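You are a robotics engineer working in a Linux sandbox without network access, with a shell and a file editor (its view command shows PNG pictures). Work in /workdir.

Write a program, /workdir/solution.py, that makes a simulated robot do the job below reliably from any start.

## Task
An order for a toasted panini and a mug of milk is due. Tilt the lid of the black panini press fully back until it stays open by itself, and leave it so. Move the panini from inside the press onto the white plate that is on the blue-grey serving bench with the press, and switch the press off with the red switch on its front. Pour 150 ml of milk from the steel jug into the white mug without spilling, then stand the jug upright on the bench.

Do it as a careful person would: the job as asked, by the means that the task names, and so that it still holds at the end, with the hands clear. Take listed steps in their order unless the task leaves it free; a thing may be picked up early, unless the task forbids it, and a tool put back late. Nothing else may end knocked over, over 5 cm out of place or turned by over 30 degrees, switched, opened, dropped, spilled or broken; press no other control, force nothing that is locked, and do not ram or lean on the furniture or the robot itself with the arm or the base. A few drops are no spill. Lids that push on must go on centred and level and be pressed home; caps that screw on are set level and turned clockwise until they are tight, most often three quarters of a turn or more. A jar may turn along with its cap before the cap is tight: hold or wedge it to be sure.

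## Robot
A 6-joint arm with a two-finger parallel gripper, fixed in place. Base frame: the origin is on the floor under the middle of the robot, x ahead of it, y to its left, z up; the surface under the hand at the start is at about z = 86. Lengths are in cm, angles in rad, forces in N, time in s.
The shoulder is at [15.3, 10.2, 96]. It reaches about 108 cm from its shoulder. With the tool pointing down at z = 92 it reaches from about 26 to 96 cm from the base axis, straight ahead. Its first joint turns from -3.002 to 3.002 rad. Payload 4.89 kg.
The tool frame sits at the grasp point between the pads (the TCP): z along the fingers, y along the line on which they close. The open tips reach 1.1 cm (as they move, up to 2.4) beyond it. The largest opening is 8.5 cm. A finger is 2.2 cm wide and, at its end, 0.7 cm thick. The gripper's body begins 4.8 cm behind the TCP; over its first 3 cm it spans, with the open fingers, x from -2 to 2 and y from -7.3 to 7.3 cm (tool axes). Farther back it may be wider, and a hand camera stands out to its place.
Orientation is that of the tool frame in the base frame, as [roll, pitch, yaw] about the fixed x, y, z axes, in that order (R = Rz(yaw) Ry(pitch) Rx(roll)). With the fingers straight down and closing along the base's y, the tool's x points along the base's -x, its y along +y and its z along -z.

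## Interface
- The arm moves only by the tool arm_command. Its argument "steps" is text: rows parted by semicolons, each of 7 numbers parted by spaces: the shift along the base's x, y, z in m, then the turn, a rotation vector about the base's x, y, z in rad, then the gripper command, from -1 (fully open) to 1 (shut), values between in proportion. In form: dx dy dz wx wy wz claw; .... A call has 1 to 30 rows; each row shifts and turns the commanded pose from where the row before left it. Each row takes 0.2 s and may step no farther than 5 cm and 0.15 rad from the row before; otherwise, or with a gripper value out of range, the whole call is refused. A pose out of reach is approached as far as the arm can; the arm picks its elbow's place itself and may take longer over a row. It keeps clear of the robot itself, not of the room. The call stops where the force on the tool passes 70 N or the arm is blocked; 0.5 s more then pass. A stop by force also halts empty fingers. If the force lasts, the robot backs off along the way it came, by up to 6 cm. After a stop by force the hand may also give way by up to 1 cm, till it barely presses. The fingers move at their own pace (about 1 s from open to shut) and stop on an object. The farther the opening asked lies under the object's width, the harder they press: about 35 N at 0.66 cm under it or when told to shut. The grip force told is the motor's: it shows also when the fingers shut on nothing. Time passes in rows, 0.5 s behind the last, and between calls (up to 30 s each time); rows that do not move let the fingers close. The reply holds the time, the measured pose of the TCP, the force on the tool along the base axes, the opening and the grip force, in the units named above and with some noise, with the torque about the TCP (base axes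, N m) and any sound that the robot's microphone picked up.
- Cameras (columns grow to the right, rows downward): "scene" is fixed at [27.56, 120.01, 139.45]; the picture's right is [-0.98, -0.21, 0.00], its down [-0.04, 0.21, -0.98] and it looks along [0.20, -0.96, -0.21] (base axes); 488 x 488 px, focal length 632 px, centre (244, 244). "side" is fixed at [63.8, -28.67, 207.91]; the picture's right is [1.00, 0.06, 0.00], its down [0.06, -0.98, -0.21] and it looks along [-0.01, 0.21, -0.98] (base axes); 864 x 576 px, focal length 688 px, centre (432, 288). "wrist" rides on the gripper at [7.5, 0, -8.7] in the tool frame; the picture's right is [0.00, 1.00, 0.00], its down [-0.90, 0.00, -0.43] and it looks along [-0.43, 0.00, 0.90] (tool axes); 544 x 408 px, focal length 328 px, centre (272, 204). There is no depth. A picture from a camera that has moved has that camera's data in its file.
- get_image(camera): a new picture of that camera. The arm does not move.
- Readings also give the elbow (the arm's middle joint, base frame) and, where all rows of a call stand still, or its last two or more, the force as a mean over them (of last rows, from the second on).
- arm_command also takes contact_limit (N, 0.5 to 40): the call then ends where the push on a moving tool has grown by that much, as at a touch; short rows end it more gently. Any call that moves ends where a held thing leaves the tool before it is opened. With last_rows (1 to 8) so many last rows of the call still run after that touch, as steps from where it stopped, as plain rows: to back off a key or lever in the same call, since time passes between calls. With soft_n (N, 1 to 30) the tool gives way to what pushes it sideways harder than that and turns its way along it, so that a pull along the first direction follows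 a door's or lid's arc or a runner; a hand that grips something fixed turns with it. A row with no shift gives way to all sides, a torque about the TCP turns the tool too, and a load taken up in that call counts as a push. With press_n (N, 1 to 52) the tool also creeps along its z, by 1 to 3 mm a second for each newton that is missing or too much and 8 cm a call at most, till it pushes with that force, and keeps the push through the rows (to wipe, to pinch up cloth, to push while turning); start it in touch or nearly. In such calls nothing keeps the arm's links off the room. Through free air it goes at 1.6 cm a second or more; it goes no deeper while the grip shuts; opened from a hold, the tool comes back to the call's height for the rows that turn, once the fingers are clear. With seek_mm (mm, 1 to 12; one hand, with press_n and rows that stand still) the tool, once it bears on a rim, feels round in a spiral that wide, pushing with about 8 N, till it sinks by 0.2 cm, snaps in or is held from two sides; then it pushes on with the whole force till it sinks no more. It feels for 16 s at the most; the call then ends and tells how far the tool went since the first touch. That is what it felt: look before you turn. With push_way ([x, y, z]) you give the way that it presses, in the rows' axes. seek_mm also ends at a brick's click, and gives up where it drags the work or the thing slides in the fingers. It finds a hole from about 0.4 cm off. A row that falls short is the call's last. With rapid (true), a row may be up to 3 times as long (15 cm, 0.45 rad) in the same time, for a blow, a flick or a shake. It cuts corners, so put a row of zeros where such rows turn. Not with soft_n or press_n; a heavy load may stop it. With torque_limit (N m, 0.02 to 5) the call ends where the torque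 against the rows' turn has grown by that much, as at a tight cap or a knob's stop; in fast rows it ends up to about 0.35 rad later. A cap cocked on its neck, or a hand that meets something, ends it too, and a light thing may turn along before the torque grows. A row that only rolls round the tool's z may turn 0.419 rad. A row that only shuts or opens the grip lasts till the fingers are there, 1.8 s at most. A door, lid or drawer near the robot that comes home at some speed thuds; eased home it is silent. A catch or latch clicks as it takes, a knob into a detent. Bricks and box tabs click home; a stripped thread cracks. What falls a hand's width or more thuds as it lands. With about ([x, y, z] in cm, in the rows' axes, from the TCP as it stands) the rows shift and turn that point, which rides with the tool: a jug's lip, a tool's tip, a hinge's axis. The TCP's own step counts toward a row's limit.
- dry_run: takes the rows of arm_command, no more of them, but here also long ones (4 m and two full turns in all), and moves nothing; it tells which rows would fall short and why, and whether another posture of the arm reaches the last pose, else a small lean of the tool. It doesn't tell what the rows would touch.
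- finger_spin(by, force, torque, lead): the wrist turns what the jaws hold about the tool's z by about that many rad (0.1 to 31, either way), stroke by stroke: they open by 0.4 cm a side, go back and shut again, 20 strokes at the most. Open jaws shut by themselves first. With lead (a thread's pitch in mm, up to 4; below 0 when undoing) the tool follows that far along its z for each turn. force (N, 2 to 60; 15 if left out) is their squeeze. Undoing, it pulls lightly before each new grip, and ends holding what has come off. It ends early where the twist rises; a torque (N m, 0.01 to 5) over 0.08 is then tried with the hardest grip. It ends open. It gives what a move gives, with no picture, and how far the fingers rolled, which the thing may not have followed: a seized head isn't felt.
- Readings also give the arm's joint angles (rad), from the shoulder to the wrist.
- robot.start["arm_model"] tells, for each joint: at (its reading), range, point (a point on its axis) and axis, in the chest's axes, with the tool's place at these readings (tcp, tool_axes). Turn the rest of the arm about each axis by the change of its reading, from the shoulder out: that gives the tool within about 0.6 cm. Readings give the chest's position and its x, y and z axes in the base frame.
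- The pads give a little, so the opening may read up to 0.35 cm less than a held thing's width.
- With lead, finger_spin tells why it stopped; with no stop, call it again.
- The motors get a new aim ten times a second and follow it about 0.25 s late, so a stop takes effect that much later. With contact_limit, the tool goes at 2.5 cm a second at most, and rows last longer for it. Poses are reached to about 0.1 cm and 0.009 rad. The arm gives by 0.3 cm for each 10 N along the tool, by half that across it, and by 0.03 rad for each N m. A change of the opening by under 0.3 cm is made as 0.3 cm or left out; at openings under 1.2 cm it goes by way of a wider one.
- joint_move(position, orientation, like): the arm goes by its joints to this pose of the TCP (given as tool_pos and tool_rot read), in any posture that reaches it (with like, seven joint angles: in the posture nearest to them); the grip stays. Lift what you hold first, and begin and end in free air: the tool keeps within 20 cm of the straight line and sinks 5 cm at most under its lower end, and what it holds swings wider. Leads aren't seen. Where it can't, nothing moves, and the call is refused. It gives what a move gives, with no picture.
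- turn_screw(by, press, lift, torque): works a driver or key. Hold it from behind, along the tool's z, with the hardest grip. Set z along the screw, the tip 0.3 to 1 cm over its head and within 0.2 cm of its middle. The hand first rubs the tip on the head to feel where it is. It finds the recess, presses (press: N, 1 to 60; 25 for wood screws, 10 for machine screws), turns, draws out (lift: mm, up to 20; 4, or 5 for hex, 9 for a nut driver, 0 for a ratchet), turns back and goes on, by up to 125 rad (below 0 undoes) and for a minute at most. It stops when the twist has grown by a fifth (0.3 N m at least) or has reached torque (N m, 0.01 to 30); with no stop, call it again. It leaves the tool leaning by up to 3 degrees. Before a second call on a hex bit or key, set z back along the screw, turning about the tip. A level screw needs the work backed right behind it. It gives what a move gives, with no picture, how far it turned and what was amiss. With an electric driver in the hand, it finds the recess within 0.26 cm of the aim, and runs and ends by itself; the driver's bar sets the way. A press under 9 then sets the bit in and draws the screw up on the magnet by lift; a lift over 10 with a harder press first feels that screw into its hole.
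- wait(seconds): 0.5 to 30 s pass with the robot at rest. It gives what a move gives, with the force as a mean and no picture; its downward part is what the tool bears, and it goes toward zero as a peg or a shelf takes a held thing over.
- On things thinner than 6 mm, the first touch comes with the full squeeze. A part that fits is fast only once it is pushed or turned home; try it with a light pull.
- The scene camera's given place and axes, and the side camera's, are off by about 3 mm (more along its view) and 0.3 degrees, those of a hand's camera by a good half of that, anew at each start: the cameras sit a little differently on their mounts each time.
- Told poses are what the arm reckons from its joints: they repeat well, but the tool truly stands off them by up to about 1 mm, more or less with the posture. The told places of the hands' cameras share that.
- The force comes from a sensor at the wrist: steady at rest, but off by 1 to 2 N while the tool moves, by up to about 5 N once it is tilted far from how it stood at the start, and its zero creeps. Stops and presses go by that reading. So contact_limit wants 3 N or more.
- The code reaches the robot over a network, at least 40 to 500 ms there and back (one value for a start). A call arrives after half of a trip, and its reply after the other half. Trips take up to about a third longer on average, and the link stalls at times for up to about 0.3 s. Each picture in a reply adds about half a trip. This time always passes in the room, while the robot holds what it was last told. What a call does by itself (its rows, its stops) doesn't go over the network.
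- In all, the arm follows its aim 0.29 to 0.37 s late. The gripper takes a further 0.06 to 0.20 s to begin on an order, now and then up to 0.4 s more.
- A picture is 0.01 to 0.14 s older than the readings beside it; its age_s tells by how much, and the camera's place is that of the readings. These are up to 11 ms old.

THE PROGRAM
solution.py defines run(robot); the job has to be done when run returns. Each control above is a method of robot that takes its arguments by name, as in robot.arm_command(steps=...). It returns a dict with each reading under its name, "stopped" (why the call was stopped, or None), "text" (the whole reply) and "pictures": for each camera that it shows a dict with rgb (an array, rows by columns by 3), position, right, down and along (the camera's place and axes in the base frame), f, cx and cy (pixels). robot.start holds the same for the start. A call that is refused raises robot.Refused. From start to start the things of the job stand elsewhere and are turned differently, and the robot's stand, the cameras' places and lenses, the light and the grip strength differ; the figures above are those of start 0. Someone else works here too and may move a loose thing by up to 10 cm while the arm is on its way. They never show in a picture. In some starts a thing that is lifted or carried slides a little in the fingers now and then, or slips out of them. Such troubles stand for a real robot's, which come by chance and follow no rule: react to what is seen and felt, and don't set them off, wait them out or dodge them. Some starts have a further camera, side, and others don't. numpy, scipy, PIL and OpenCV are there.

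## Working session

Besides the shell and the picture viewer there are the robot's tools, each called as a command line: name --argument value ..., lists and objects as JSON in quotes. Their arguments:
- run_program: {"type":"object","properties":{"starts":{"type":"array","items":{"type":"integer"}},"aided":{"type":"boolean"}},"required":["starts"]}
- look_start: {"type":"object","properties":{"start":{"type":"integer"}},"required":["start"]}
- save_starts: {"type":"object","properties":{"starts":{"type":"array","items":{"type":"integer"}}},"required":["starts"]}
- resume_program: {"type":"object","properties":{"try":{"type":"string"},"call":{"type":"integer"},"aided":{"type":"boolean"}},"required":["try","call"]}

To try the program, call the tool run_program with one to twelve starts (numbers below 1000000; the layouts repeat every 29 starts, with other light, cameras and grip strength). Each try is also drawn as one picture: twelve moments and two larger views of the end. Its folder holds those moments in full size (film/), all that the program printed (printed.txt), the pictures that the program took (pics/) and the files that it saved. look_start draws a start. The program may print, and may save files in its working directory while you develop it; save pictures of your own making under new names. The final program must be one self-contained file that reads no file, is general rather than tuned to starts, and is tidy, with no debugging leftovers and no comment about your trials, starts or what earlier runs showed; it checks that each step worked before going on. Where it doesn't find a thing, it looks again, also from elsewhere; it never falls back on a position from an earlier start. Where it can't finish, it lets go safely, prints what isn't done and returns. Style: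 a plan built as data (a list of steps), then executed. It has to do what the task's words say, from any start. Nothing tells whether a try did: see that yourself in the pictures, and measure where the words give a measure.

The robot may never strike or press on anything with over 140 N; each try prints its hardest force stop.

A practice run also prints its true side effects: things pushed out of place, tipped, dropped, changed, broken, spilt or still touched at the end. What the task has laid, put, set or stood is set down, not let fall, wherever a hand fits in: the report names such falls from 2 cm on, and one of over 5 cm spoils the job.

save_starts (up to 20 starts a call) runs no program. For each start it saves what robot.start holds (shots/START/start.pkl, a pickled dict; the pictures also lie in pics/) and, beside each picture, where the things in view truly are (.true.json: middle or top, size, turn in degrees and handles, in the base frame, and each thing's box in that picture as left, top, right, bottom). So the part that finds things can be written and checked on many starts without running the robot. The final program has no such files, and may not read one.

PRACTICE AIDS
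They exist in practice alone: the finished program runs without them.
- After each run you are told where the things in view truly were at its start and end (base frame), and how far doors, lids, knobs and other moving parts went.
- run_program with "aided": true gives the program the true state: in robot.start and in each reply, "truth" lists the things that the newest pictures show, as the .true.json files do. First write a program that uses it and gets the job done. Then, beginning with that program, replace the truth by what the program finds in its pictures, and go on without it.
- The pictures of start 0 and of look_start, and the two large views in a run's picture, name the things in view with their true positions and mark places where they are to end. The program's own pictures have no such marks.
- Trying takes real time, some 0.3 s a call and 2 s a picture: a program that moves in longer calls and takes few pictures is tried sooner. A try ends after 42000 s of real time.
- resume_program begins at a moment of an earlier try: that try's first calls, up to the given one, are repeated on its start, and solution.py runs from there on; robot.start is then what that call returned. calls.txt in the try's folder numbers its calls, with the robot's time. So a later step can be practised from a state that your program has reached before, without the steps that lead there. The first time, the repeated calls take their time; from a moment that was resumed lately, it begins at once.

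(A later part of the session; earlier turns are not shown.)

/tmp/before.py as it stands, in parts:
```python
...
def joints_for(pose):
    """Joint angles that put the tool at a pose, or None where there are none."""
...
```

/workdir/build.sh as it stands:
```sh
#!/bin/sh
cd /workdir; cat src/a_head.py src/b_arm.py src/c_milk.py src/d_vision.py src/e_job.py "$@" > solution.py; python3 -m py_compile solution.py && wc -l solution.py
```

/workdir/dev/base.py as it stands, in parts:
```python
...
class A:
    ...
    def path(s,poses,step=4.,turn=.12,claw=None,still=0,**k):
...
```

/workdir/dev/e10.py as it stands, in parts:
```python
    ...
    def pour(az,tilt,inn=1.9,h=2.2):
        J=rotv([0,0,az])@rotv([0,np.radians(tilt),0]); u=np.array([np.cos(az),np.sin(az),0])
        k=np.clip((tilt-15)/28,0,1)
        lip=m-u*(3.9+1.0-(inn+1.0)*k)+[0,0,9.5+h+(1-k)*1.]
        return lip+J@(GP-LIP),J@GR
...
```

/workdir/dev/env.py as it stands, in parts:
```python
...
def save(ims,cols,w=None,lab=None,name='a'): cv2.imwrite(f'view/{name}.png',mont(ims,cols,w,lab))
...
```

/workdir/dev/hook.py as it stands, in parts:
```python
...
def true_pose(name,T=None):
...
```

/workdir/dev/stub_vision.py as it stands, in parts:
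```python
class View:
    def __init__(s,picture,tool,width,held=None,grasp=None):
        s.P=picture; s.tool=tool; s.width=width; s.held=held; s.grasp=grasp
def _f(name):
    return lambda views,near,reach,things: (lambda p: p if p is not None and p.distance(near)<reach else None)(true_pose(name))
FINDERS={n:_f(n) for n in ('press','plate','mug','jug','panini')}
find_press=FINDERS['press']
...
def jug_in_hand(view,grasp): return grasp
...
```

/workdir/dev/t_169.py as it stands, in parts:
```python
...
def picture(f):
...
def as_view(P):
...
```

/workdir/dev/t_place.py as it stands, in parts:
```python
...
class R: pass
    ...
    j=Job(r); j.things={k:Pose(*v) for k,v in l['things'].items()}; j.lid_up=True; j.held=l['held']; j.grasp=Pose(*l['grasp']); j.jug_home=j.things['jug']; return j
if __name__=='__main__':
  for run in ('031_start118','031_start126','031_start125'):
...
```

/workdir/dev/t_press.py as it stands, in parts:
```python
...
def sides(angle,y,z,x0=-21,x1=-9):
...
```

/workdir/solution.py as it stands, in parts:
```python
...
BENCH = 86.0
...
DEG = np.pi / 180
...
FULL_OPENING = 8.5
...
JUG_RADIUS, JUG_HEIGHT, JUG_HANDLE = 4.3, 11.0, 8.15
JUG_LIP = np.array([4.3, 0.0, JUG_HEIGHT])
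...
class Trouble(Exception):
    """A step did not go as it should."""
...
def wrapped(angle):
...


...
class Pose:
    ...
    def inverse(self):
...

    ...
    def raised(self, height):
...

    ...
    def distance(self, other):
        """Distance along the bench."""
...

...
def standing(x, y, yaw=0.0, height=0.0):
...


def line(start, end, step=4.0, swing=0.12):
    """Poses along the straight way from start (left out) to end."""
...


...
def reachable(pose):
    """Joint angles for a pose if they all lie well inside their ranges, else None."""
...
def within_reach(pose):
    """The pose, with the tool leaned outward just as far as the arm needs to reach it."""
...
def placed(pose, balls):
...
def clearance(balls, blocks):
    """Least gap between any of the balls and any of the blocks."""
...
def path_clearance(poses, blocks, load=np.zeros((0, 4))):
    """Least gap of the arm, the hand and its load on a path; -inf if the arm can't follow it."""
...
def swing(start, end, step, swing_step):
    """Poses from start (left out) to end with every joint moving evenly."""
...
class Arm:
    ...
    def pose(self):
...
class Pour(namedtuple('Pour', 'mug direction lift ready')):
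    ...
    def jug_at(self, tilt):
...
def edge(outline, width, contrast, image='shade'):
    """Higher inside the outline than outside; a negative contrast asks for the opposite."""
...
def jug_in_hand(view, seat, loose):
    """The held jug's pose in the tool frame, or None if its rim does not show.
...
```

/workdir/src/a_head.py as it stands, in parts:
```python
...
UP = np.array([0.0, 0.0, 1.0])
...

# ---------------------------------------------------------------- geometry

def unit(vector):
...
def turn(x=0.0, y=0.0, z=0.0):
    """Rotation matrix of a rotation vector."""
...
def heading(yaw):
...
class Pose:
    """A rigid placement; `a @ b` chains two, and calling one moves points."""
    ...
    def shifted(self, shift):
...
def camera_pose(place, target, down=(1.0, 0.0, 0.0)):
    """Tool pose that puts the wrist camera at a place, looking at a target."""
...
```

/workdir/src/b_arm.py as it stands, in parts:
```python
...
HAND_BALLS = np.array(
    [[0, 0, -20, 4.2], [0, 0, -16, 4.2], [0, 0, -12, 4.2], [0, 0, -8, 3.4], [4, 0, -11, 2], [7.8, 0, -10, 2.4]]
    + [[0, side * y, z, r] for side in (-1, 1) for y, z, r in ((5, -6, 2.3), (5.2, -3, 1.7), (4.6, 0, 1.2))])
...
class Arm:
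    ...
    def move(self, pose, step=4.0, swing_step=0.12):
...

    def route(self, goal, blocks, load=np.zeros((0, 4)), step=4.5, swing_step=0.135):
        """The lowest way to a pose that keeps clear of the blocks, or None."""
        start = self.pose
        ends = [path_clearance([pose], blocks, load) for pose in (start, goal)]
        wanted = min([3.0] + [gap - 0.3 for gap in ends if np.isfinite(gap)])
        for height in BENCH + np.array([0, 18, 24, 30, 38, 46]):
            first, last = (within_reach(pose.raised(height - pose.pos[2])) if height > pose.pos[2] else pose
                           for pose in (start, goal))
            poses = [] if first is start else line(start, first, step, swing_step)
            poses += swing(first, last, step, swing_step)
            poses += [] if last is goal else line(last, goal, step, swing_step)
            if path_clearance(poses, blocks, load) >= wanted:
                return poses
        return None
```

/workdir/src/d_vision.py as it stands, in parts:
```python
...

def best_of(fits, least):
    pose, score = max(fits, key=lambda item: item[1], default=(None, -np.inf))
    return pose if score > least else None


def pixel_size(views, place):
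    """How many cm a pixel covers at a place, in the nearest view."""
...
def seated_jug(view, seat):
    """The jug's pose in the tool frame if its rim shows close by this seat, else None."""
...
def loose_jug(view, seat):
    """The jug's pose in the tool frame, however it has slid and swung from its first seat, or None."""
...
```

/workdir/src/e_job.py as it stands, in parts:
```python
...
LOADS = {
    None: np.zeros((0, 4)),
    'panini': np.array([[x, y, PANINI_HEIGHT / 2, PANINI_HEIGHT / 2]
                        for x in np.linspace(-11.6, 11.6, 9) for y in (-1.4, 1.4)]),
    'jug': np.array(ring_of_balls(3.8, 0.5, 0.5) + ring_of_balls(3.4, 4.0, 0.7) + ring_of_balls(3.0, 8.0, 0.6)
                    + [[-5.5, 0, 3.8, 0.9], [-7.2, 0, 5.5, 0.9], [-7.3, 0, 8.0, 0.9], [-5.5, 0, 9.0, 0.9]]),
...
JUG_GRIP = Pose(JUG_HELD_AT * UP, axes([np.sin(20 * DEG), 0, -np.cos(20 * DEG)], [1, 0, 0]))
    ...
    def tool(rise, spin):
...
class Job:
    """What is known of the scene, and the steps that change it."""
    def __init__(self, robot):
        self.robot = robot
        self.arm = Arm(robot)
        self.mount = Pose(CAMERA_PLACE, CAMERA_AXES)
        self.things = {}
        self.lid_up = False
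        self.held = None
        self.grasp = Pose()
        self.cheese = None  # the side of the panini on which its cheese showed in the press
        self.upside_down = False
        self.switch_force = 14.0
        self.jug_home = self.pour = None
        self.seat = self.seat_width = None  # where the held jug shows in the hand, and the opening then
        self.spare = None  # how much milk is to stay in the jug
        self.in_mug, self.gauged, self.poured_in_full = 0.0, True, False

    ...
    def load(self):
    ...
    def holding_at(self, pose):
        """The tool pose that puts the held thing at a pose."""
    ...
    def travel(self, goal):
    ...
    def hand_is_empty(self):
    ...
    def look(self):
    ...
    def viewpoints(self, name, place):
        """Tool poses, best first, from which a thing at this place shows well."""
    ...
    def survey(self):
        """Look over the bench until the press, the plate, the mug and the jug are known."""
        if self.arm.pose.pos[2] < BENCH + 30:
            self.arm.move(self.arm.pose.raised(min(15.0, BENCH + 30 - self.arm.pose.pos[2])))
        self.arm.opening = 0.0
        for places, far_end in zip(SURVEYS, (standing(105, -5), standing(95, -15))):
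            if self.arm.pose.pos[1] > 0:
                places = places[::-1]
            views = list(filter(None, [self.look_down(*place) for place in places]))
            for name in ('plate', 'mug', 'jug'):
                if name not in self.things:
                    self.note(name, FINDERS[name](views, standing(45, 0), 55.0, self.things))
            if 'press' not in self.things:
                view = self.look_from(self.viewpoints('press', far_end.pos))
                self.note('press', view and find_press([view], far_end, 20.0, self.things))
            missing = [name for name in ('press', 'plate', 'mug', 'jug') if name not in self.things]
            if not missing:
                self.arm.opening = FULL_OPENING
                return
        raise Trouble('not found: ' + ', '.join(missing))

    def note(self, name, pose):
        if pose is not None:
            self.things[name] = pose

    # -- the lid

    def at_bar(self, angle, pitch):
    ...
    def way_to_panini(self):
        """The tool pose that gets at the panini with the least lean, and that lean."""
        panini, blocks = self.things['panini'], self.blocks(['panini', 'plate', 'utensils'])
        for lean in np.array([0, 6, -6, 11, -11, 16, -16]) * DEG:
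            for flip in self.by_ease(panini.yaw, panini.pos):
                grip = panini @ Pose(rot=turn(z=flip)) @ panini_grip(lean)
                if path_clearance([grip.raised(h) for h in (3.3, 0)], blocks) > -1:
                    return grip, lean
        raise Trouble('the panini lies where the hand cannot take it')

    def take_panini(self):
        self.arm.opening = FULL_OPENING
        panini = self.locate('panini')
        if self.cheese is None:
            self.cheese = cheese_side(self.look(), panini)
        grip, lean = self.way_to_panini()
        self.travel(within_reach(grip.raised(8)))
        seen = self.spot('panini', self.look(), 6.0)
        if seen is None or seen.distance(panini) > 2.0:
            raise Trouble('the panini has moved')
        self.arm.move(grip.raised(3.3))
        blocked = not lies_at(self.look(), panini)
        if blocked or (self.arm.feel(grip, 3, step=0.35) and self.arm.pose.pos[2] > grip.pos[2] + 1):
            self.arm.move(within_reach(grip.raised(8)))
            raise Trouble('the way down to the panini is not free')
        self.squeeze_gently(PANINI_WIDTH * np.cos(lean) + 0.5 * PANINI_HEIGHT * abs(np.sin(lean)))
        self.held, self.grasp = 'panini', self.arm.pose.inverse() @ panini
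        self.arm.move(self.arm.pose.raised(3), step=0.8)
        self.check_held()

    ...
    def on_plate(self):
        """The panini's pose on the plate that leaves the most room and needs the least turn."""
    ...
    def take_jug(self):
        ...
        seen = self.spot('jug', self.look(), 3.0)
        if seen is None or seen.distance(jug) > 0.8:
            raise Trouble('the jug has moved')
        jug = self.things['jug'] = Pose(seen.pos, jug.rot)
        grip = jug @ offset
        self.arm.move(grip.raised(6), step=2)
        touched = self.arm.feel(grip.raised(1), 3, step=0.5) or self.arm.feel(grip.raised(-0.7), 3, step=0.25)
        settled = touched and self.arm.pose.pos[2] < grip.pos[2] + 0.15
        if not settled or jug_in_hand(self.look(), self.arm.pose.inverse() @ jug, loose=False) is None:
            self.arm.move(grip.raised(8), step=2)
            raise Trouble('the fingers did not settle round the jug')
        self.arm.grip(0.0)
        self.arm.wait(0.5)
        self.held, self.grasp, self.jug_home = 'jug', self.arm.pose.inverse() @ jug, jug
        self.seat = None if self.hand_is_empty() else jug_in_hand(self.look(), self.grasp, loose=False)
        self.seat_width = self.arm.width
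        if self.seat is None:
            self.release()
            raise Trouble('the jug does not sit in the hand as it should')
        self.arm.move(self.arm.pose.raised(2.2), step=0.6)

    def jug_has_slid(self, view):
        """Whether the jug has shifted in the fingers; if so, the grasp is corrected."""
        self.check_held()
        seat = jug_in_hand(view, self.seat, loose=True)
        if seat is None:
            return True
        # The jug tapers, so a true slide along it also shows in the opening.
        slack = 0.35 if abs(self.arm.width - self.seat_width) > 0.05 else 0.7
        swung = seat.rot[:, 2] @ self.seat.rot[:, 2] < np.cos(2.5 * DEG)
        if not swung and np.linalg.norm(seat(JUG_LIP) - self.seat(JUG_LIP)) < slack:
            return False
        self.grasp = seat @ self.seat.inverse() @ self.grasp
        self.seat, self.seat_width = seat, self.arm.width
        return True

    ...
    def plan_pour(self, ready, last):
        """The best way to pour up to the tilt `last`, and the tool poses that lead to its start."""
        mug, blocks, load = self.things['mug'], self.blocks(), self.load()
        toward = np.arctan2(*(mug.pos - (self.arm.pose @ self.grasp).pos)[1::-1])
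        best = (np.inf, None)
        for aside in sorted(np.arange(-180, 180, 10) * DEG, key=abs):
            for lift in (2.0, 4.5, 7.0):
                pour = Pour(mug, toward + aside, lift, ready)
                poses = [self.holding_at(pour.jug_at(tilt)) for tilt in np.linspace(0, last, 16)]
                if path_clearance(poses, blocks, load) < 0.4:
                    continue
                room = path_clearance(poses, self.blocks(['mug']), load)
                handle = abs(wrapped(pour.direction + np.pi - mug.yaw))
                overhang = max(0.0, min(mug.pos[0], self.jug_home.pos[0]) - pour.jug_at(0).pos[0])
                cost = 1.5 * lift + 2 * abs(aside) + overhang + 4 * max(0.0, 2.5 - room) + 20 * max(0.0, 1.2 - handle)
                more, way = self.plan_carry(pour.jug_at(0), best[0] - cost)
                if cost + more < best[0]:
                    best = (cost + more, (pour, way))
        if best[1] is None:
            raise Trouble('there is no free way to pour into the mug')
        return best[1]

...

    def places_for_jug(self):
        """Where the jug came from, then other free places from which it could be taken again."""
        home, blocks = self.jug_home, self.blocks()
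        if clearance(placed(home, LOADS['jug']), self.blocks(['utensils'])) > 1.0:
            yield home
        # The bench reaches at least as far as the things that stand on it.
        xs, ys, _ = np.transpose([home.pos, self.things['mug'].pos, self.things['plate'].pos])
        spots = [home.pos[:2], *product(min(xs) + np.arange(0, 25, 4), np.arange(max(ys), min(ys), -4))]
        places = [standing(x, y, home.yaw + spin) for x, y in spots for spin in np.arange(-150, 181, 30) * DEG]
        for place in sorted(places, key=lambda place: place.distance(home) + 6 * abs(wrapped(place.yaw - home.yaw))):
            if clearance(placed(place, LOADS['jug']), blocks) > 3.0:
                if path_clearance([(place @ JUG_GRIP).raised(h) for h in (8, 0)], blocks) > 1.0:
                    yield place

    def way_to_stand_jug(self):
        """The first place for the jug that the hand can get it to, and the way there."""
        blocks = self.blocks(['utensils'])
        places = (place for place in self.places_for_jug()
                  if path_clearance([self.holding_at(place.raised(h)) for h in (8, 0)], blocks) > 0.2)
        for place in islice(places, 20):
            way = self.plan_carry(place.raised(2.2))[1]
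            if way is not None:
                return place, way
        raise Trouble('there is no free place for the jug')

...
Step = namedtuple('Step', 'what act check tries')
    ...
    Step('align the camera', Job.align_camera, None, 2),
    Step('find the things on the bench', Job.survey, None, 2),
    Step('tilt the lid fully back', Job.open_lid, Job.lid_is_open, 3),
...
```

```bash
cd /workdir && cat runs/045_start173/printed.txt; cat runs/045_start173/calls.txt | sed -n 25,70p | tr '\n' ';'; cat dev/t_place2.py | head -60; cat dev/mock.py | head -50
```

```text
done: align the camera
done: find the things on the bench
done: tilt the lid fully back
move the panini onto the plate: the way down to the panini is not free
move the panini onto the plate: there is no free way to [ 38. -31. 101.]
move the panini onto the plate: there is no free way to [ 38. -31. 101.]
move the panini onto the plate: there is no free way to [ 38. -31. 101.]
move the panini onto the plate: there is no free way to [ 38. -31. 101.]
move the panini onto the plate: there is no free way to [ 38. -31. 101.]
move the panini onto the plate: there is no free way to [ 38. -31. 101.]
move the panini onto the plate: there is no free way to [ 38. -31. 101.]
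move the panini onto the plate: there is no free way to [ 38. -31. 101.]
NOT DONE: move the panini onto the plate; switch the press off; pour the milk into the mug; stand the jug on the bench; take the hand clear
25 47.0 s arm_command;26 50.5 s arm_command;27 50.5 s get_image;28 53.4 s arm_command;29 53.5 s get_image;30 57.2 s arm_command;31 57.2 s get_image;32 58.4 s arm_command;33 58.4 s get_image;34 58.8 s get_image;35 59.9 s arm_command;36 59.9 s get_image;37 61.1 s arm_command;38 61.1 s get_image;39 62.2 s arm_command;40 65.9 s arm_command;41 65.9 s get_image;42 70.3 s arm_command;43 70.3 s get_image;44 72.6 s arm_command;45 72.6 s get_image;46 74.1 s arm_command;47 74.1 s get_image;48 75.2 s arm_command;49 75.3 s get_image;50 78.0 s arm_command;51 79.2 s arm_command;52 80.3 s arm_command;53 81.3 s wait;54 82.4 s arm_command;55 83.5 s arm_command;56 84.5 s wait;57 86.0 s arm_command;58 88.1 s wait;59 90.2 s wait;60 92.4 s wait;61 94.5 s wait;62 96.7 s wait;63 98.8 s wait;64 101.0 s wait;65 103.1 s wait;66 105.3 s arm_command;67 106.6 s arm_command;68 107.8 s arm_command;69 109.1 s arm_command;70 112.3 s arm_command;exec(open('dev/t_place.py').read().split("if __name__")[0])
rng=np.random.default_rng(int(sys.argv[1])); bad=0; n=0; T=[]; far=[]; low=[]
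class FakeArm(Arm):
    def follow(s,poses,*a,**k):
        s.path+=poses
        if poses: p=poses[-1]; s.reading=dict(s.reading,tool_pos=p.pos,tool_rot=Rotation.from_matrix(p.rot).as_euler('xyz'))
for run in runs('025','027','031'):
    L=load(run); I=[i for i,l in enumerate(L) if l['tag'].startswith('mug_is_in_place')][:1]
    for i in I:
      for trial in range(4):
        j=job_at(run,i); j.arm.__class__=FakeArm; j.arm.path=[]; now=j.arm.pose@j.grasp
        if now.rot[2,2]<.99: continue
        pouring=trial%2
        if pouring:
            j.pour=Pour(j.things['mug'],now.yaw,now.pos[2]-BENCH,46*DEG); j.arm.follow([j.holding_at(j.pour.jug_at(rng.uniform(46,80)*DEG))]); j.arm.path=[]
        piv=rng.uniform(-45,5) if pouring else rng.uniform(-30,26); pads=Pose(7*UP)
        j.grasp=j.grasp@pads@Pose(rot=turn(y=piv*DEG))@Pose(-rng.uniform(0,2)*UP,turn(z=rng.uniform(-15,15)*DEG))@pads.inverse()
        t=time.time(); n+=1; c0=path_clearance([j.arm.pose],j.blocks(),j.load())
        if pouring:
            j.tilt_jug(0,3*DEG); c=path_clearance(j.arm.path,j.blocks(),j.load())
            if c<0.15: low.append((run[9:],round(piv),round(c0,1),round(c,1)))
        try:
            place,way=j.way_to_stand_jug(); far.append(round(place.distance(j.jug_home)))
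        except Trouble: bad+=1; print('BAD',run,trial,round(piv),(j.arm.pose@j.grasp).pos.round())
        T.append(time.time()-t)
print(n,'bad',bad,'time',np.round(np.percentile(T,[50,95,100]),2),'moved',[f for f in far if f],'low',low)
j=job_at('031_start118',52); p,w=j.way_to_stand_jug(); print(p.pos,p.yaw/DEG,len(w),[round(np.arccos(min(1,(q@j.grasp).rot[2,2]))/DEG) for q in w[::4]])
import pickle,sys,time,copy,io,contextlib
import numpy as np
src=''.join(open(f).read() for f in ['src/a_head.py','src/b_arm.py','src/c_milk.py','dev/stub_vision.py','src/e_job.py'])
exec(src)
exec(open('dev/hook.py').read().split('class Spy')[0])
def tilt_that_leaves(ml): return (50 if ml>200 else LAST)*DEG
LAST=84
S=pickle.load(open('dev/layouts.pkl','rb'))
class Mock:
    class Refused(Exception): pass
    def __init__(s,n):
        st=pickle.load(open(f'shots/{n}/start.pkl','rb')); s.pose=Pose(st['tool_pos'],Rotation.from_euler('xyz',st['tool_rot']).as_matrix()); s.w=8.5; s.t=0; s.n=0; s.pics=0; s.start=s.rep(); s.q=joints_for(s.pose); s.job=None
    def rep(s,stop=None):
        return dict(tool_pos=s.pose.pos,tool_rot=Rotation.from_matrix(s.pose.rot).as_euler('xyz'),width=max(s.w,7.75) if s.w<1 and s.pose.pos[0]<68 else s.w,grip_force=6 if s.w<6.2 else 0,stopped=stop,clock=s.t,force=[0,0,0])
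    def arm_command(s,steps,contact_limit=None):
        s.n+=1; s.t+=1; who=sys._getframe(3).f_code.co_name
        for r in steps.split(';'):
            r=np.array(r.split(),float); assert np.linalg.norm(r[:3])<=.05 and np.linalg.norm(r[3:6])<=.15
            s.pose=Pose(s.pose.pos+100*r[:3],turn(*r[3:6])@s.pose.rot); s.w=(1-r[6])*4.25; s.t+=.2
            q=joints_for(s.pose); assert q is not None,who
            if np.abs(q-s.q).max()>.5 or reachable(s.pose) is None: print('JOINT',who,q.round(2),s.q.round(2))
            s.q=q
            if contact_limit and who=='take_jug' and s.pose.pos[2]<92.95: return s.rep('touch')
            if contact_limit and who=='put_panini' and s.pose.pos[2]<90.2:
                p=s.pose@s.job.grasp; TRUTH['cheese panini'].update(centre=p.pos+1.85*UP,yaw=p.yaw/DEG-90); return s.rep('touch')
            if contact_limit and who=='switch_off': TRUTH['panini press switch']['now']=-7
            if contact_limit and who=='open_lid': TRUTH['panini press lid']['now']=100
        return s.rep()
    def wait(s,seconds): s.t+=seconds; return s.rep()
    def get_image(s,camera): s.pics+=1; return dict(pictures={'wrist':None})
pp=Job.plan_pour
def plan_pour(s,*a):
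    t=time.time(); r=pp(s,*a); print('az',round(r[0]/DEG),'lift',r[1],'n',len(r[2]),'h',round(max((p@s.grasp).pos[2] for p in r[2])-86,1),'t',round(time.time()-t,1),end=' | '); return r
Job.plan_pour=plan_pour
la=Job.lid_arc
def lid_arc(s):
    r=la(s); print('arc',len(r),end=' | '); return r
Job.lid_arc=lid_arc
rng=np.random.default_rng(int(sys.argv[1]) if len(sys.argv)>1 else 0)
for n in range(29):
    TRUTH.clear(); TRUTH.update(copy.deepcopy(S[n]))
    if len(sys.argv)>1:
        nm=['mug','steel milk jug','side plate'][rng.integers(3)]; k={'mug':'mug','steel milk jug':'jug','side plate':'plate'}[nm]; c0=np.array(TRUTH[nm]['centre']); px=TRUTH['panini press lid']['pivot']
        for _ in range(100):
            TRUTH[nm]['centre']=c0+10*heading(rng.uniform(0,7)); P=true_pose(k); rad={'mug':7,'jug':7,'plate':10}
            if all(P.distance(true_pose(o))>rad[k]+rad[o] for o in rad if o!=k) and px[0]-73.3+rad[k]-2<P.pos[0]<px[0]-44-rad[k]+2 and P.pos[1]<px[1]+39: break
        print(k,end=' ')
    m=Mock(n); job=Job(m); m.job=job; print(n,end=': ')
    for st in PLAN:
        if not attempt(job,st): print('FAILED',st.what); break
```

```bash
cd /workdir && python3 - <<'EOF'
s=open('src/e_job.py').read()
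def rep(a,b):
    global s
    assert s.count(a)==1,(s.count(a),a); s=s.replace(a,b)
rep('''        self.jug_home = self.pour = None
        self.seat = self.seat_width = None  # where the held jug shows in the hand, and the opening then
''','''        self.front = self.sides = None  # the least x, and the range of y, where a thing stands safely on the bench
        self.pour = None
        self.first_seat = self.seat = None  # where the jug showed in the hand when it was taken, and last
        self.seat_width = None
''')
rep('''            if not missing:
                self.arm.opening = FULL_OPENING
                return
        raise Trouble('not found: ' + ', '.join(missing))
''','''            if not missing:
                self.arm.opening = FULL_OPENING
                return
        raise Trouble('not found: ' + ', '.join(missing))

    def find_things(self):
        self.survey()
        # The bench reaches at least as far as the things that stand on it, but one may be right at its edge.
        xs, ys, _ = np.transpose([self.things[name].pos for name in ('plate', 'mug', 'jug')])
        self.front, self.sides = min(xs) + JUG_RADIUS, (min(ys), max(ys))
''')
rep("Step('find the things on the bench', Job.survey, None, 2)","Step('find the things on the bench', Job.find_things, None, 2)")
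rep("jug_in_hand(self.look(), self.arm.pose.inverse() @ jug, loose=False) is None","seated_jug(self.look(), self.arm.pose.inverse() @ jug) is None")
rep('''        self.held, self.grasp, self.jug_home = 'jug', self.arm.pose.inverse() @ jug, jug
        self.seat = None if self.hand_is_empty() else jug_in_hand(self.look(), self.grasp, loose=False)
''','''        self.held, self.grasp = 'jug', self.arm.pose.inverse() @ jug
        self.first_seat = self.seat = None if self.hand_is_empty() else seated_jug(self.look(), self.grasp)
''')
rep('''        seat = jug_in_hand(view, self.seat, loose=True)
''','''        seat = loose_jug(view, self.first_seat)
''')
rep('''        swung = seat.rot[:, 2] @ self.seat.rot[:, 2] < np.cos(2.5 * DEG)
        if not swung and np.linalg.norm(seat(JUG_LIP) - self.seat(JUG_LIP)) < slack:
''','''        shift = self.seat.inverse()(seat(JUG_LIP)) - JUG_LIP
        if abs(shift[0]) < 0.22 and np.linalg.norm(shift) < slack:
''')
rep('''overhang = max(0.0, min(mug.pos[0], self.jug_home.pos[0]) - pour.jug_at(0).pos[0])''','''overhang = max(0.0, self.front - pour.jug_at(0).pos[0])''')
a=s.index('    def places_for_jug'); b=s.index('    def way_to_stand_jug')
s=s[:a]+'''    def places_for_jug(self):
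        """Free places well on the bench from which the jug could be taken again, the nearest first."""
        now, blocks = self.arm.pose @ self.grasp, self.blocks()
        xs, ys = (max(now.pos[0], self.front) + np.arange(-24, 25, 4),
                  np.clip(now.pos[1], *self.sides) + np.arange(-36, 37, 4))
        places = [standing(x, y, now.yaw + spin)
                  for x, y in product(xs, ys) if x >= self.front and self.sides[0] <= y <= self.sides[1]
                  for spin in np.arange(-150, 181, 30) * DEG]
        for place in sorted(places, key=lambda place: place.distance(now) + 6 * abs(wrapped(place.yaw - now.yaw))):
            if clearance(placed(place, LOADS['jug']), blocks) > 3.0:
                if path_clearance([(place @ JUG_GRIP).raised(h) for h in (8, 0)], blocks) > 1.0:
                    yield place

'''+s[b:]
open('src/e_job.py','w').write(s)
EOF
./build.sh; cat dev/t_place.py | head -30
cat > dev/t_back.py <<'EOF'
import sys; sys.path.insert(0,'/workdir')
from solution import *
class Bot:
    start=dict(tool_pos=[50,0,120],tool_rot=[-3.141,0,3.14],width=6.1,grip_force=4)
    class Refused(Exception): pass
class FakeArm(Arm):
    def put(s,p): s.reading=dict(s.reading,tool_pos=p.pos,tool_rot=Rotation.from_matrix(p.rot).as_euler('xyz'))
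    def follow(s,poses,*a,**k):
        s.path+=poses
        if poses: s.put(poses[-1])
def job_for(press,panini):
    j=Job(Bot()); j.arm=FakeArm(Bot()); j.arm.path=[]; j.lid_up=True
    j.things=dict(press=press,plate=standing(37.5,-30.8),mug=standing(44.1,6.8),jug=standing(46.5,22.9),panini=panini); return j
if __name__=='__main__':
    j=job_for(standing(103.3,-7),standing(93.6,-6.8,np.pi/2,5.8))
    grip,lean=j.way_to_panini(); print(grip.pos,lean/DEG,reachable(grip))
    j.arm.put(grip); j.held,j.grasp='panini',grip.inverse()@j.things['panini']; j.arm.put(grip.raised(3))
    goal=j.holding_at(j.on_plate()).raised(11); B,L=j.blocks(),j.load()
    print([path_clearance([p],B,L) for p in (j.arm.pose,goal)])
    for h in (18,24,30,38):
        f=within_reach(j.arm.pose.raised(BENCH+h-j.arm.pose.pos[2]))
        print(h,[round(path_clearance([p],B,L),1) for p in line(j.arm.pose,f,2.5,.09)],[round(path_clearance([p],B,L),1) for p in swing(f,goal.raised(BENCH+h-goal.pos[2]),2.5,.09)][:8])
EOF
python3 dev/t_back.py
```

```text
1515 solution.py
exec(open('dev/env.py').read()); exec(open('src/e_job.py').read())
class R: pass
Q=lambda p: None if joints_for(p) is None else joints_for(p).round(2)
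def job_at(run,i):
    L=load(run); l=L[i]; r=R(); r.start=dict(tool_pos=l['p'],tool_rot=Rotation.from_matrix(l['R']).as_euler('xyz'),width=l['width'],grip_force=l['squeeze'])
    j=Job(r); j.things={k:Pose(*v) for k,v in l['things'].items()}; j.lid_up=True; j.held=l['held']; j.grasp=Pose(*l['grasp']); j.jug_home=j.things['jug']; return j
if __name__=='__main__':
  for run in ('031_start118','031_start126','031_start125'):
    for i,l in enumerate(load(run)):
        if l['held']=='jug' and l['tag'].startswith('stand_jug<recover'):
            j=job_at(run,i); now=j.arm.pose@j.grasp; h=j.jug_home
            print(run,i,'now',now.pos.round(1),round(now.yaw/DEG),'tilt',round(np.arccos(min(1,now.rot[2,2]))/DEG),'home',h.pos.round(1),round(h.yaw/DEG),
                  'q here',Q(j.holding_at(standing(*now.pos[:2],now.yaw,2))),'q home',Q(j.holding_at(h)),[round(path_clearance([j.holding_at(h.raised(z))],j.blocks(['press'])),1) for z in (0,8)])
            break
[93.6 -6.8 94.1] 0.0 [-0.23057693  1.0925487   0.40828049  1.50082918  1.57079633 -1.80137326]
[0.900000000000003, np.float64(3.0)]
18 [1.2, 1.6, 1.8] [2.9, np.float64(3.0), np.float64(3.0), np.float64(3.0), np.float64(3.0), np.float64(3.0), np.float64(3.0), np.float64(3.0)]
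24 [1.1, 1.3, 1.6, 1.8, 1.9, 2.0] [np.float64(3.0), np.float64(3.0), np.float64(3.0), np.float64(3.0), np.float64(3.0), np.float64(3.0), np.float64(3.0), np.float64(3.0)]
30 [1.1, 1.4, 1.6, 1.8, 2.0, 2.1, 2.3, 2.5] [np.float64(3.0), np.float64(3.0), np.float64(3.0), np.float64(3.0), np.float64(3.0), np.float64(3.0), np.float64(3.0), np.float64(3.0)]
38 [-inf, -inf, -inf, -inf, -inf, -inf, -inf, -inf, -inf, -inf, -inf] [-inf, -inf, -inf, -inf, -inf, -inf, np.float64(3.0), np.float64(3.0)]
```

```bash
cd /workdir && python3 - <<'EOF'
exec(open('/workdir/dev/t_169.py').read().split('ims=[]')[0])
fs=sorted(glob.glob('runs/045_start173/pics/*_wrist.json'))
for f in fs[8:]:
    v=as_view(picture(f)); print(f[-14:],v.tool.pos.round(1),v.tool.rot[:,2].round(2),v.tool.rot[:,0].round(2),reachable(v.tool) is not None and reachable(v.tool).round(2))
save([picture(f)['rgb'][...,::-1] for f in fs[-8:]],4,440,[f[-14:] for f in fs[-8:]])
EOF
```

```text
020_wrist.json [ 72.6  -7.  119.1] [-0.03 -0.   -1.  ] [-1.    0.    0.03] [-0.3   0.45  0.89  1.3   1.58 -0.3 ]
035_wrist.json [ 73.7  -7.2 121.4] [ 0.43  0.01 -0.9 ] [-0.9   0.01 -0.43] [-0.37  0.19  1.35  1.95  1.4  -0.33]
037_wrist.json [ 41.1 -31.1 115.1] [-0.39  0.   -0.92] [-0.92 -0.    0.39] [-0.86  0.09  1.43  1.25  1.87 -0.82]
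040_wrist.json [ 88.   -7.8 110.5] [ 0.   -0.24 -0.97] [ 0.01 -0.97  0.24] [-0.19  0.9   0.38  1.33  1.81 -1.77]
042_wrist.json [ 87.9  -7.7 110.5] [ 0.   -0.24 -0.97] [ 0.02 -0.97  0.24] [-0.19  0.89  0.4   1.34  1.81 -1.78]
043_wrist.json [ 87.9  -7.7 110.5] [ 0.   -0.24 -0.97] [ 0.02 -0.97  0.24] [-0.19  0.89  0.4   1.34  1.81 -1.78]
045_wrist.json [ 87.9  -7.1 102.2] [-0.  0. -1.] [ 0.02 -1.   -0.  ] [-0.25  0.85  0.65  1.5   1.57 -1.84]
047_wrist.json [87.9 -7.  97.4] [ 0.    0.01 -1.  ] [ 0.02 -1.   -0.01] [-0.25  0.85  0.78  1.64  1.56 -1.84]
051_wrist.json [ 41.  -31.  115.1] [-0.4  -0.   -0.92] [-0.92  0.    0.4 ] [-0.86  0.09  1.44  1.25  1.88 -0.81]
054_wrist.json [ 88.5  -7.7 110.6] [ 0.   -0.24 -0.97] [ 0.02 -0.97  0.24] [-0.19  0.94  0.31  1.29  1.8  -1.78]
056_wrist.json [ 90.3  -7.3 110.7] [ 0.17 -0.24 -0.95] [-0.03 -0.97  0.24] [-0.19  0.8   0.61  1.63  1.78 -1.77]
058_wrist.json [ 93.5  -6.6 102.1] [ 0.1  -0.01 -0.99] [ 0.02 -1.    0.01] [-0.23  0.99  0.44  1.53  1.56 -1.82]
060_wrist.json [93.4 -6.6 97.3] [ 0.01  0.   -1.  ] [ 0.02 -1.   -0.  ] [-0.23  1.09  0.32  1.42  1.56 -1.82]
```

View /workdir/view/a.png

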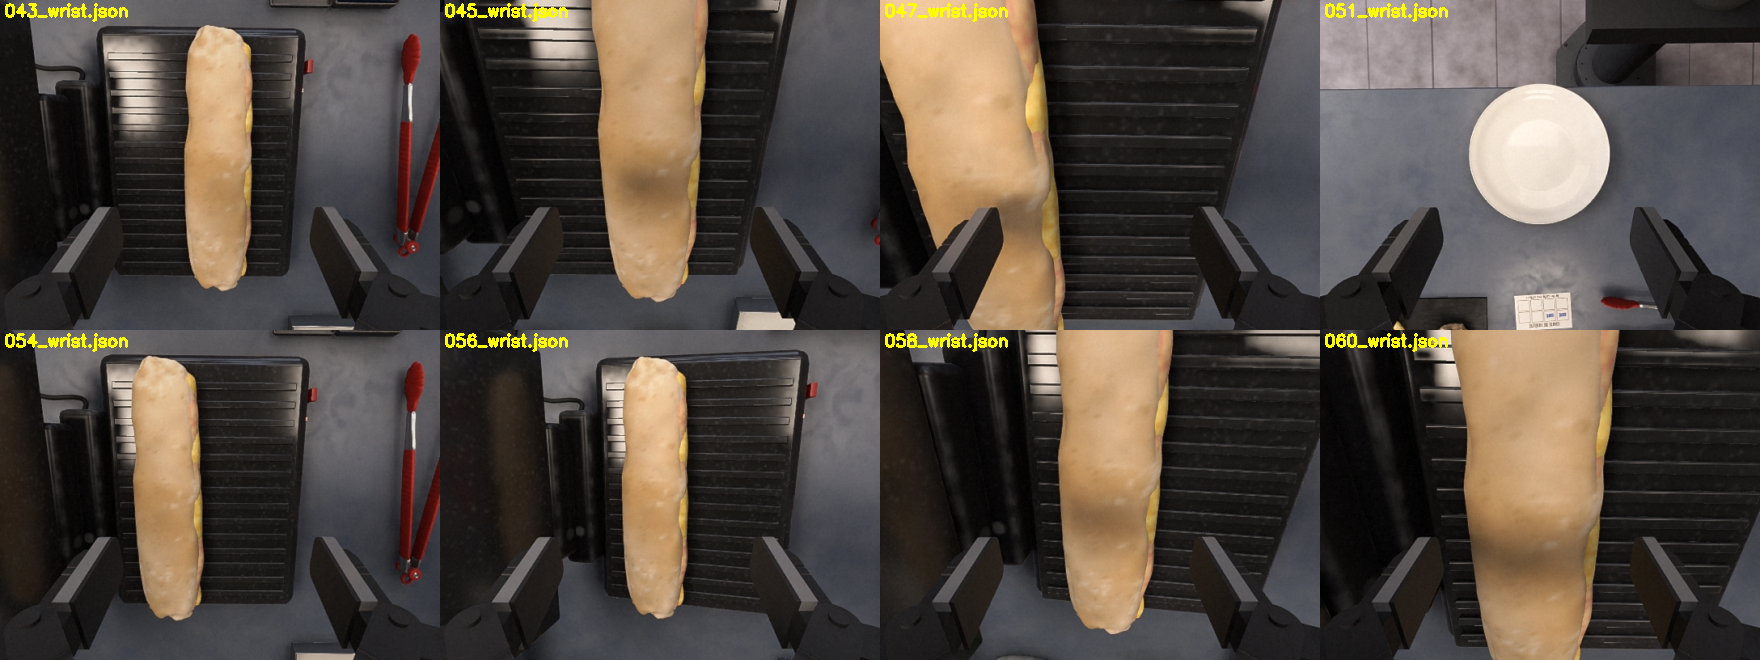

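```bash
cd /workdir && cat > dev/t_back2.py <<'EOF'
exec(open('dev/t_back.py').read().split("if __name__")[0])
import collections
rng=np.random.default_rng(0); C=collections.Counter(); shown=0
for k in range(int(sys.argv[1]) if len(sys.argv)>1 else 150):
    px=rng.choice([98.3,103.3,108.3]); py=rng.choice([-2,-7,-12])
    press=standing(px+rng.normal(0,.15),py,rng.normal(0,.005))
    back=rng.uniform(-7,7)
    j=job_for(press,standing(px-15.3+back,py+rng.uniform(-4,4),np.pi/2+rng.normal(0,.05),5.8)); tag=(px,int(np.floor(back/2)*2))
    j.arm.put(camera_pose(np.array([41,-31,126.]),[41,-31,86]))
    try:
        stage='look'
        if not any(path_clearance([p],j.blocks())>1.5 for p in j.viewpoints('panini',j.things['panini'].pos)): raise Trouble('')
        stage='grip'; grip,lean=j.way_to_panini()
        stage='to'; j.travel(within_reach(grip.raised(8)))
        grip=grip@Pose(rng.normal(0,.07,3),turn(*rng.normal(0,.005,3)))
        j.held,j.grasp='panini',grip.inverse()@j.things['panini']; j.arm.put(grip.raised(3)@Pose(rng.normal(0,.07,3),turn(*rng.normal(0,.005,3))))
        stage='away'; goal=j.holding_at(j.on_plate()).raised(11); j.travel(goal); C[tag,'ok']+=1
    except Trouble:
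        C[tag,stage]+=1
        if stage=='away' and shown<6:
            shown+=1; B,L=j.blocks(),j.load(); print(tag,lean/DEG,joints_for(j.arm.pose),[path_clearance([p],B,L) for p in (j.arm.pose,goal)])
            for h in (18,24):
                f=within_reach(j.arm.pose.raised(BENCH+h-j.arm.pose.pos[2]))
                print(h,[float(round(path_clearance([p],B,L),1)) for p in line(j.arm.pose,f,2.5,.09)],[float(round(path_clearance([p],B,L),1)) for p in swing(f,goal.raised(BENCH+h-goal.pos[2]),2.5,.09)])
print(sorted((float(a[0][0]),a[0][1],a[1],b) for a,b in C.items() if a[1]!='ok'),sum(b for a,b in C.items() if a[1]=='ok'))
EOF
time python3 dev/t_back2.py 400
```

```text
(np.float64(108.3), 4) 11.0 [-0.28016248  1.16180285  0.23196588  1.56584897  1.48465392 -1.95420627] [-inf, np.float64(3.0)]
18 [2.3, 2.5, 2.7] [3.0, 3.0, 3.0, 3.0, 3.0, 3.0, 3.0, 3.0, 3.0, 3.0, 3.0, 3.0, 3.0, 3.0, 3.0, 3.0, 3.0, 3.0, 3.0, 3.0, 3.0, 3.0, 3.0, 3.0, 3.0, 3.0, 3.0, 3.0, 3.0, 3.0, 3.0, 3.0, 3.0, 3.0, 3.0]
24 [2.2, 2.4, 2.6, 2.8, 2.9] [3.0, 3.0, 3.0, 3.0, 3.0, 3.0, 3.0, 3.0, 3.0, 3.0, 3.0, 3.0, 3.0, 3.0, 3.0, 3.0, 3.0, 3.0, 3.0, 3.0, 3.0, 3.0, 3.0, 3.0, 3.0, 3.0, 3.0, 3.0, 3.0, 3.0, 3.0, 3.0, 3.0, 3.0, 3.0]
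[(108.3, 4, 'away', 1)] 399
real	0m14.612s
user	0m14.722s
sys	0m0.048s
```

```bash
cd /workdir && python3 - <<'EOF'
s=open('src/b_arm.py').read()
a=s.index('    def route')
s=s[:a]+'''    def route(self, goal, blocks, load=np.zeros((0, 4)), step=4.5, swing_step=0.135):
        """The lowest way to a pose that keeps well clear of the blocks, else the roomiest free one, else None."""
        start, ways = self.pose, []
        ends = [path_clearance([pose], blocks, load) for pose in (start, goal)]
        ends += [clearance(placed(start, np.vstack([HAND_BALLS, load])), blocks)]
        wanted = min([3.0] + [gap - 0.3 for gap in ends if np.isfinite(gap)])
        for height in BENCH + np.array([0, 18, 24, 30, 38, 46]):
            first, last = (within_reach(pose.raised(height - pose.pos[2])) if height > pose.pos[2] else pose
                           for pose in (start, goal))
            poses = [] if first is start else line(start, first, step, swing_step)
            poses += swing(first, last, step, swing_step)
            poses += [] if last is goal else line(last, goal, step, swing_step)
            ways.append((poses, path_clearance(poses, blocks, load)))
            if ways[-1][1] >= wanted:
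                return poses
        return best_of(ways, min(1.0, wanted - 0.5))


'''
open('src/b_arm.py','w').write(s)
# best_of moves up among the general helpers
v=open('src/d_vision.py').read()
old='''def best_of(fits, least):
    pose, score = max(fits, key=lambda item: item[1], default=(None, -np.inf))
    return pose if score > least else None


'''
assert old in v; open('src/d_vision.py','w').write(v.replace(old,''))
h=open('src/a_head.py').read()
h=h.replace('''# ---------------------------------------------------------------- geometry
''','''def best_of(choices, least):
    """The best of some (choice, score) pairs if it scores more than `least`, else None."""
    choice, score = max(choices, key=lambda item: item[1], default=(None, -np.inf))
    return choice if score > least else None


# ---------------------------------------------------------------- geometry
''')
open('src/a_head.py','w').write(h)
s=open('src/e_job.py').read()
old="        self.arm.move(self.arm.pose.raised(3), step=0.8)\n"
assert s.count(old)==1
s=s.replace(old,"        self.arm.move(within_reach(self.arm.pose.raised(3)), step=0.8)\n")
open('src/e_job.py','w').write(s)
EOF
./build.sh; tail -5 src/b_arm.py | cat -A | tail -4; head -3 src/c_milk.py; sed -i 's/j.arm.put(grip.raised(3)@/j.arm.put((within_reach(grip.raised(3)) if k%2 else grip.raised(3))@/; s/back=rng.uniform(-7,7)/back=rng.uniform(-7,7) if k%3==0 else rng.uniform(3,7.5)/' dev/t_back2.py; time python3 dev/t_back2.py 1500
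```

```text
1518 solution.py
                return poses$
        return best_of(ways, min(1.0, wanted - 0.5))$
$
$
# ---------------------------------------------------------------- the milk

# The insides of the two vessels: heights over the base, and the radius at each.
[(108.3, 6, 'grip', 4)] 1496
real	0m53.611s
user	0m53.570s
sys	0m0.043s
```

```bash
cd /workdir && sed -i 's/np.array(\[0, 6, -6, 11, -11, 16, -16\])/np.array([0, 6, -6, 11, -11, 16, -16, 21, -21])/' src/e_job.py && ./build.sh && cat > dev/t_cycle.py <<'EOF'
exec(open('dev/t_back.py').read().split("if __name__")[0])
import pickle,time
exec(open('dev/hook.py').read().split('class Spy')[0])
S=pickle.load(open('dev/layouts.pkl','rb')); rng=np.random.default_rng(int(sys.argv[1]))
for n in range(29):
    T=S[n]; j=job_for(true_pose('press',T),None)
    for k in ('plate','mug','jug'): j.things[k]=true_pose(k,T)
    j.things['panini']=standing(*j.things['plate'].pos[:2],np.pi/2,1.8)
    j.survey=lambda:None; j.find_things(); edge=j.things['press'].pos[0]-75.8
    if int(sys.argv[1]):
        k=['mug','jug'][rng.integers(2)]; rad={'mug':7,'jug':7,'plate':12}
        for _ in range(200):
            P=j.things[k].shifted(rng.uniform(4,10)*heading(rng.uniform(0,7)))
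            if all(P.distance(j.things[o])>rad[k]+rad[o] for o in rad if o!=k) and edge+4<P.pos[0]<edge+27 and P.pos[1]<j.things['press'].pos[1]+39: j.things[k]=P; break
    out=[]
    try:
      for cycle in range(3):
        jug=j.things['jug']; t=time.time()
        for skew in (0,4,-4,8,-8,12,-12):
            off=Pose(rot=turn(z=skew*DEG))@JUG_GRIP
            if path_clearance([(jug@off).raised(h) for h in (8,4,0)],j.blocks(['jug']))>.3: break
        else: raise Trouble('take')
        views=[sum(path_clearance([camera_pose(m-8.5*heading(w)+13.6*UP,m-1.5*UP,heading(w))],j.blocks())>1.5 for w in np.arctan2(m[1],m[0])+np.array([-145,-55,35,125])*DEG) for m in [j.things['mug'].pos+9.5*UP]][0]
        j.held,j.grasp='jug',off.inverse(); j.arm.put((jug@off).raised(2.2))
        pour,way=j.plan_pour(48*DEG,85*DEG); j.arm.follow(way); start=pour.jug_at(0)
        if cycle<2:
            pads=Pose(7*UP); j.grasp=j.grasp@pads@Pose(rot=turn(y=rng.uniform(-25,5)*DEG))@Pose(-rng.uniform(0,2)*UP,turn(z=rng.uniform(-15,15)*DEG))@pads.inverse()
        place,back=j.way_to_stand_jug(); j.things['jug']=place; j.held,j.grasp=None,Pose()
        out.append(f"v{views} az{pour.direction/DEG:.0f} l{pour.lift:.0f} e{start.pos[0]-edge:.0f} n{len(way)} > d{place.distance(start):.0f} e{place.pos[0]-edge:.0f} n{len(back)} t{time.time()-t:.1f}")
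    except Trouble as e: out.append('TROUBLE %s'%e)
    print(n,' | '.join(out))
EOF
python3 dev/t_cycle.py 0
```

```text
1518 solution.py
0 v4 az-160 l2 e16 n26 > d3 e19 n8 t0.6 | v4 az-166 l2 e16 n7 > d3 e17 n11 t0.6 | v4 az-151 l2 e15 n7 > d4 e15 n8 t0.6
1 v4 az16 l2 e13 n19 > d13 e15 n19 t1.1 | v4 az35 l2 e14 n20 > d16 e15 n21 t1.4 | v4 az33 l2 e14 n20 > d16 e15 n20 t1.4
2 v4 az10 l2 e7 n41 > d16 e10 n32 t1.1 | v4 az4 l2 e7 n15 > d17 e10 n90 t1.3 | v4 az-147 l4 e25 n38 > d13 e21 n15 t1.3
3 v4 az-123 l2 e21 n43 > d2 e20 n10 t0.8 | v4 az-122 l2 e21 n9 > d6 e20 n14 t0.8 | v4 az-117 l2 e20 n9 > d4 e20 n8 t0.8
4 v4 az-76 l2 e23 n60 > d3 e23 n8 t0.8 | v4 az-80 l2 e24 n10 > d4 e20 n9 t0.8 | v4 az-71 l2 e22 n7 > d4 e22 n8 t0.9
5 v4 az-125 l2 e13 n13 > d4 e13 n8 t0.9 | v4 az-125 l2 e13 n8 > d4 e13 n8 t0.9 | v4 az-124 l2 e13 n8 > d4 e13 n8 t0.8
6 v4 az-108 l2 e18 n47 > d3 e18 n9 t0.8 | v4 az-102 l2 e17 n7 > d2 e17 n10 t0.8 | v4 az-111 l2 e19 n7 > d4 e19 n8 t0.8
7 v4 az-87 l2 e10 n13 > d3 e11 n9 t0.7 | v4 az-89 l2 e11 n7 > d4 e11 n8 t0.7 | v4 az-89 l2 e11 n8 > d4 e11 n8 t0.7
8 v4 az-119 l2 e12 n12 > d4 e16 n13 t0.6 | v4 az-131 l2 e14 n11 > d3 e16 n11 t0.7 | v4 az-133 l2 e14 n8 > d4 e14 n8 t0.7
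9 v4 az-125 l2 e13 n39 > d3 e12 n10 t0.9 | v4 az-123 l2 e12 n7 > d4 e12 n8 t0.8 | v4 az-124 l2 e12 n9 > d4 e12 n8 t0.8
10 v4 az-112 l2 e19 n27 > d3 e20 n9 t1.0 | v4 az-120 l2 e20 n7 > d3 e20 n9 t0.9 | v4 az-121 l2 e20 n8 > d4 e20 n8 t1.0
11 v4 az-118 l2 e20 n58 > d3 e22 n11 t0.9 | v4 az-126 l2 e21 n7 > d3 e23 n12 t0.8 | v4 az-130 l2 e21 n10 > d4 e21 n8 t0.8
12 v4 az-75 l2 e22 n34 > d2 e23 n9 t0.8 | v4 az-80 l2 e23 n7 > d4 e20 n10 t0.8 | v4 az-66 l2 e21 n8 > d4 e21 n8 t0.9
13 v4 az-96 l2 e15 n19 > d4 e15 n8 t0.9 | v4 az-94 l2 e14 n8 > d3 e14 n9 t0.9 | v4 az-93 l2 e14 n7 > d4 e14 n8 t0.9
14 v4 az-104 l2 e19 n54 > d2 e19 n9 t0.9 | v4 az-99 l2 e18 n7 > d4 e18 n8 t0.9 | v4 az-97 l2 e18 n8 > d4 e18 n8 t0.8
15 v4 az-75 l2 e16 n18 > d4 e12 n9 t0.8 | v4 az-66 l2 e15 n11 > d4 e10 n9 t0.8 | v4 az-59 l2 e13 n7 > d4 e13 n8 t0.7
16 v4 az-119 l2 e11 n27 > d4 e15 n12 t0.6 | v4 az-130 l2 e13 n11 > d4 e13 n8 t0.6 | v4 az-119 l2 e11 n10 > d4 e11 n8 t0.6
17 v4 az-66 l2 e18 n55 > d4 e14 n9 t0.7 | v4 az-58 l2 e17 n9 > d4 e14 n9 t0.8 | v4 az-60 l2 e17 n9 > d4 e13 n8 t0.8
18 v4 az-232 l2 e19 n33 > d23 e17 n24 t1.0 | v4 az-225 l2 e20 n26 > d23 e17 n24 t0.8 | v4 az-226 l2 e20 n26 > d4 e24 n13 t0.8
19 v4 az10 l2 e14 n30 > d4 e11 n8 t0.8 | v4 az7 l2 e14 n9 > d4 e14 n12 t0.8 | v4 az25 l2 e15 n13 > d4 e11 n8 t0.7
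20 v4 az-85 l2 e20 n16 > d2 e20 n10 t0.7 | v4 az-87 l2 e20 n10 > d3 e20 n9 t0.8 | v4 az-88 l2 e20 n7 > d4 e20 n8 t0.8
21 v4 az-72 l2 e1 n19 > d8 e8 n11 t0.9 | v4 az-68 l2 e0 n11 > d10 e8 n14 t0.9 | v4 az-66 l2 e-0 n12 > d9 e8 n11 t0.8
22 v4 az-116 l2 e18 n22 > d4 e18 n8 t1.0 | v4 az-108 l2 e17 n9 > d2 e16 n9 t0.9 | v4 az-102 l2 e16 n7 > d4 e16 n8 t0.9
23 v4 az-115 l2 e14 n39 > d4 e14 n8 t0.8 | v4 az-118 l2 e14 n8 > d3 e14 n9 t0.6 | v4 az-120 l2 e15 n8 > d4 e15 n8 t0.7
24 v4 az-39 l2 e19 n22 > d3 e16 n9 t0.8 | v4 az14 l2 e17 n79 > d6 e13 n9 t2.0 | v4 az13 l2 e17 n9 > d6 e13 n9 t0.9
25 v4 az-144 l2 e16 n36 > d3 e17 n10 t1.0 | v4 az-140 l2 e15 n10 > d4 e15 n8 t0.9 | v4 az-145 l2 e16 n8 > d4 e16 n8 t1.0
26 v4 az-107 l2 e22 n45 > d4 e22 n8 t0.9 | v4 az-114 l2 e23 n10 > d5 e22 n12 t0.8 | v4 az-113 l2 e23 n9 > d4 e23 n8 t0.7
27 v4 az-75 l2 e23 n20 > d2 e23 n9 t0.8 | v4 az-80 l2 e24 n9 > d4 e20 n11 t0.8 | v4 az-65 l2 e21 n7 > d4 e17 n8 t0.8
28 v4 az-108 l2 e20 n33 > d4 e20 n8 t0.8 | v4 az-103 l2 e19 n8 > d5 e19 n8 t0.9 | v4 az-100 l2 e18 n9 > d4 e18 n8 t1.0
```

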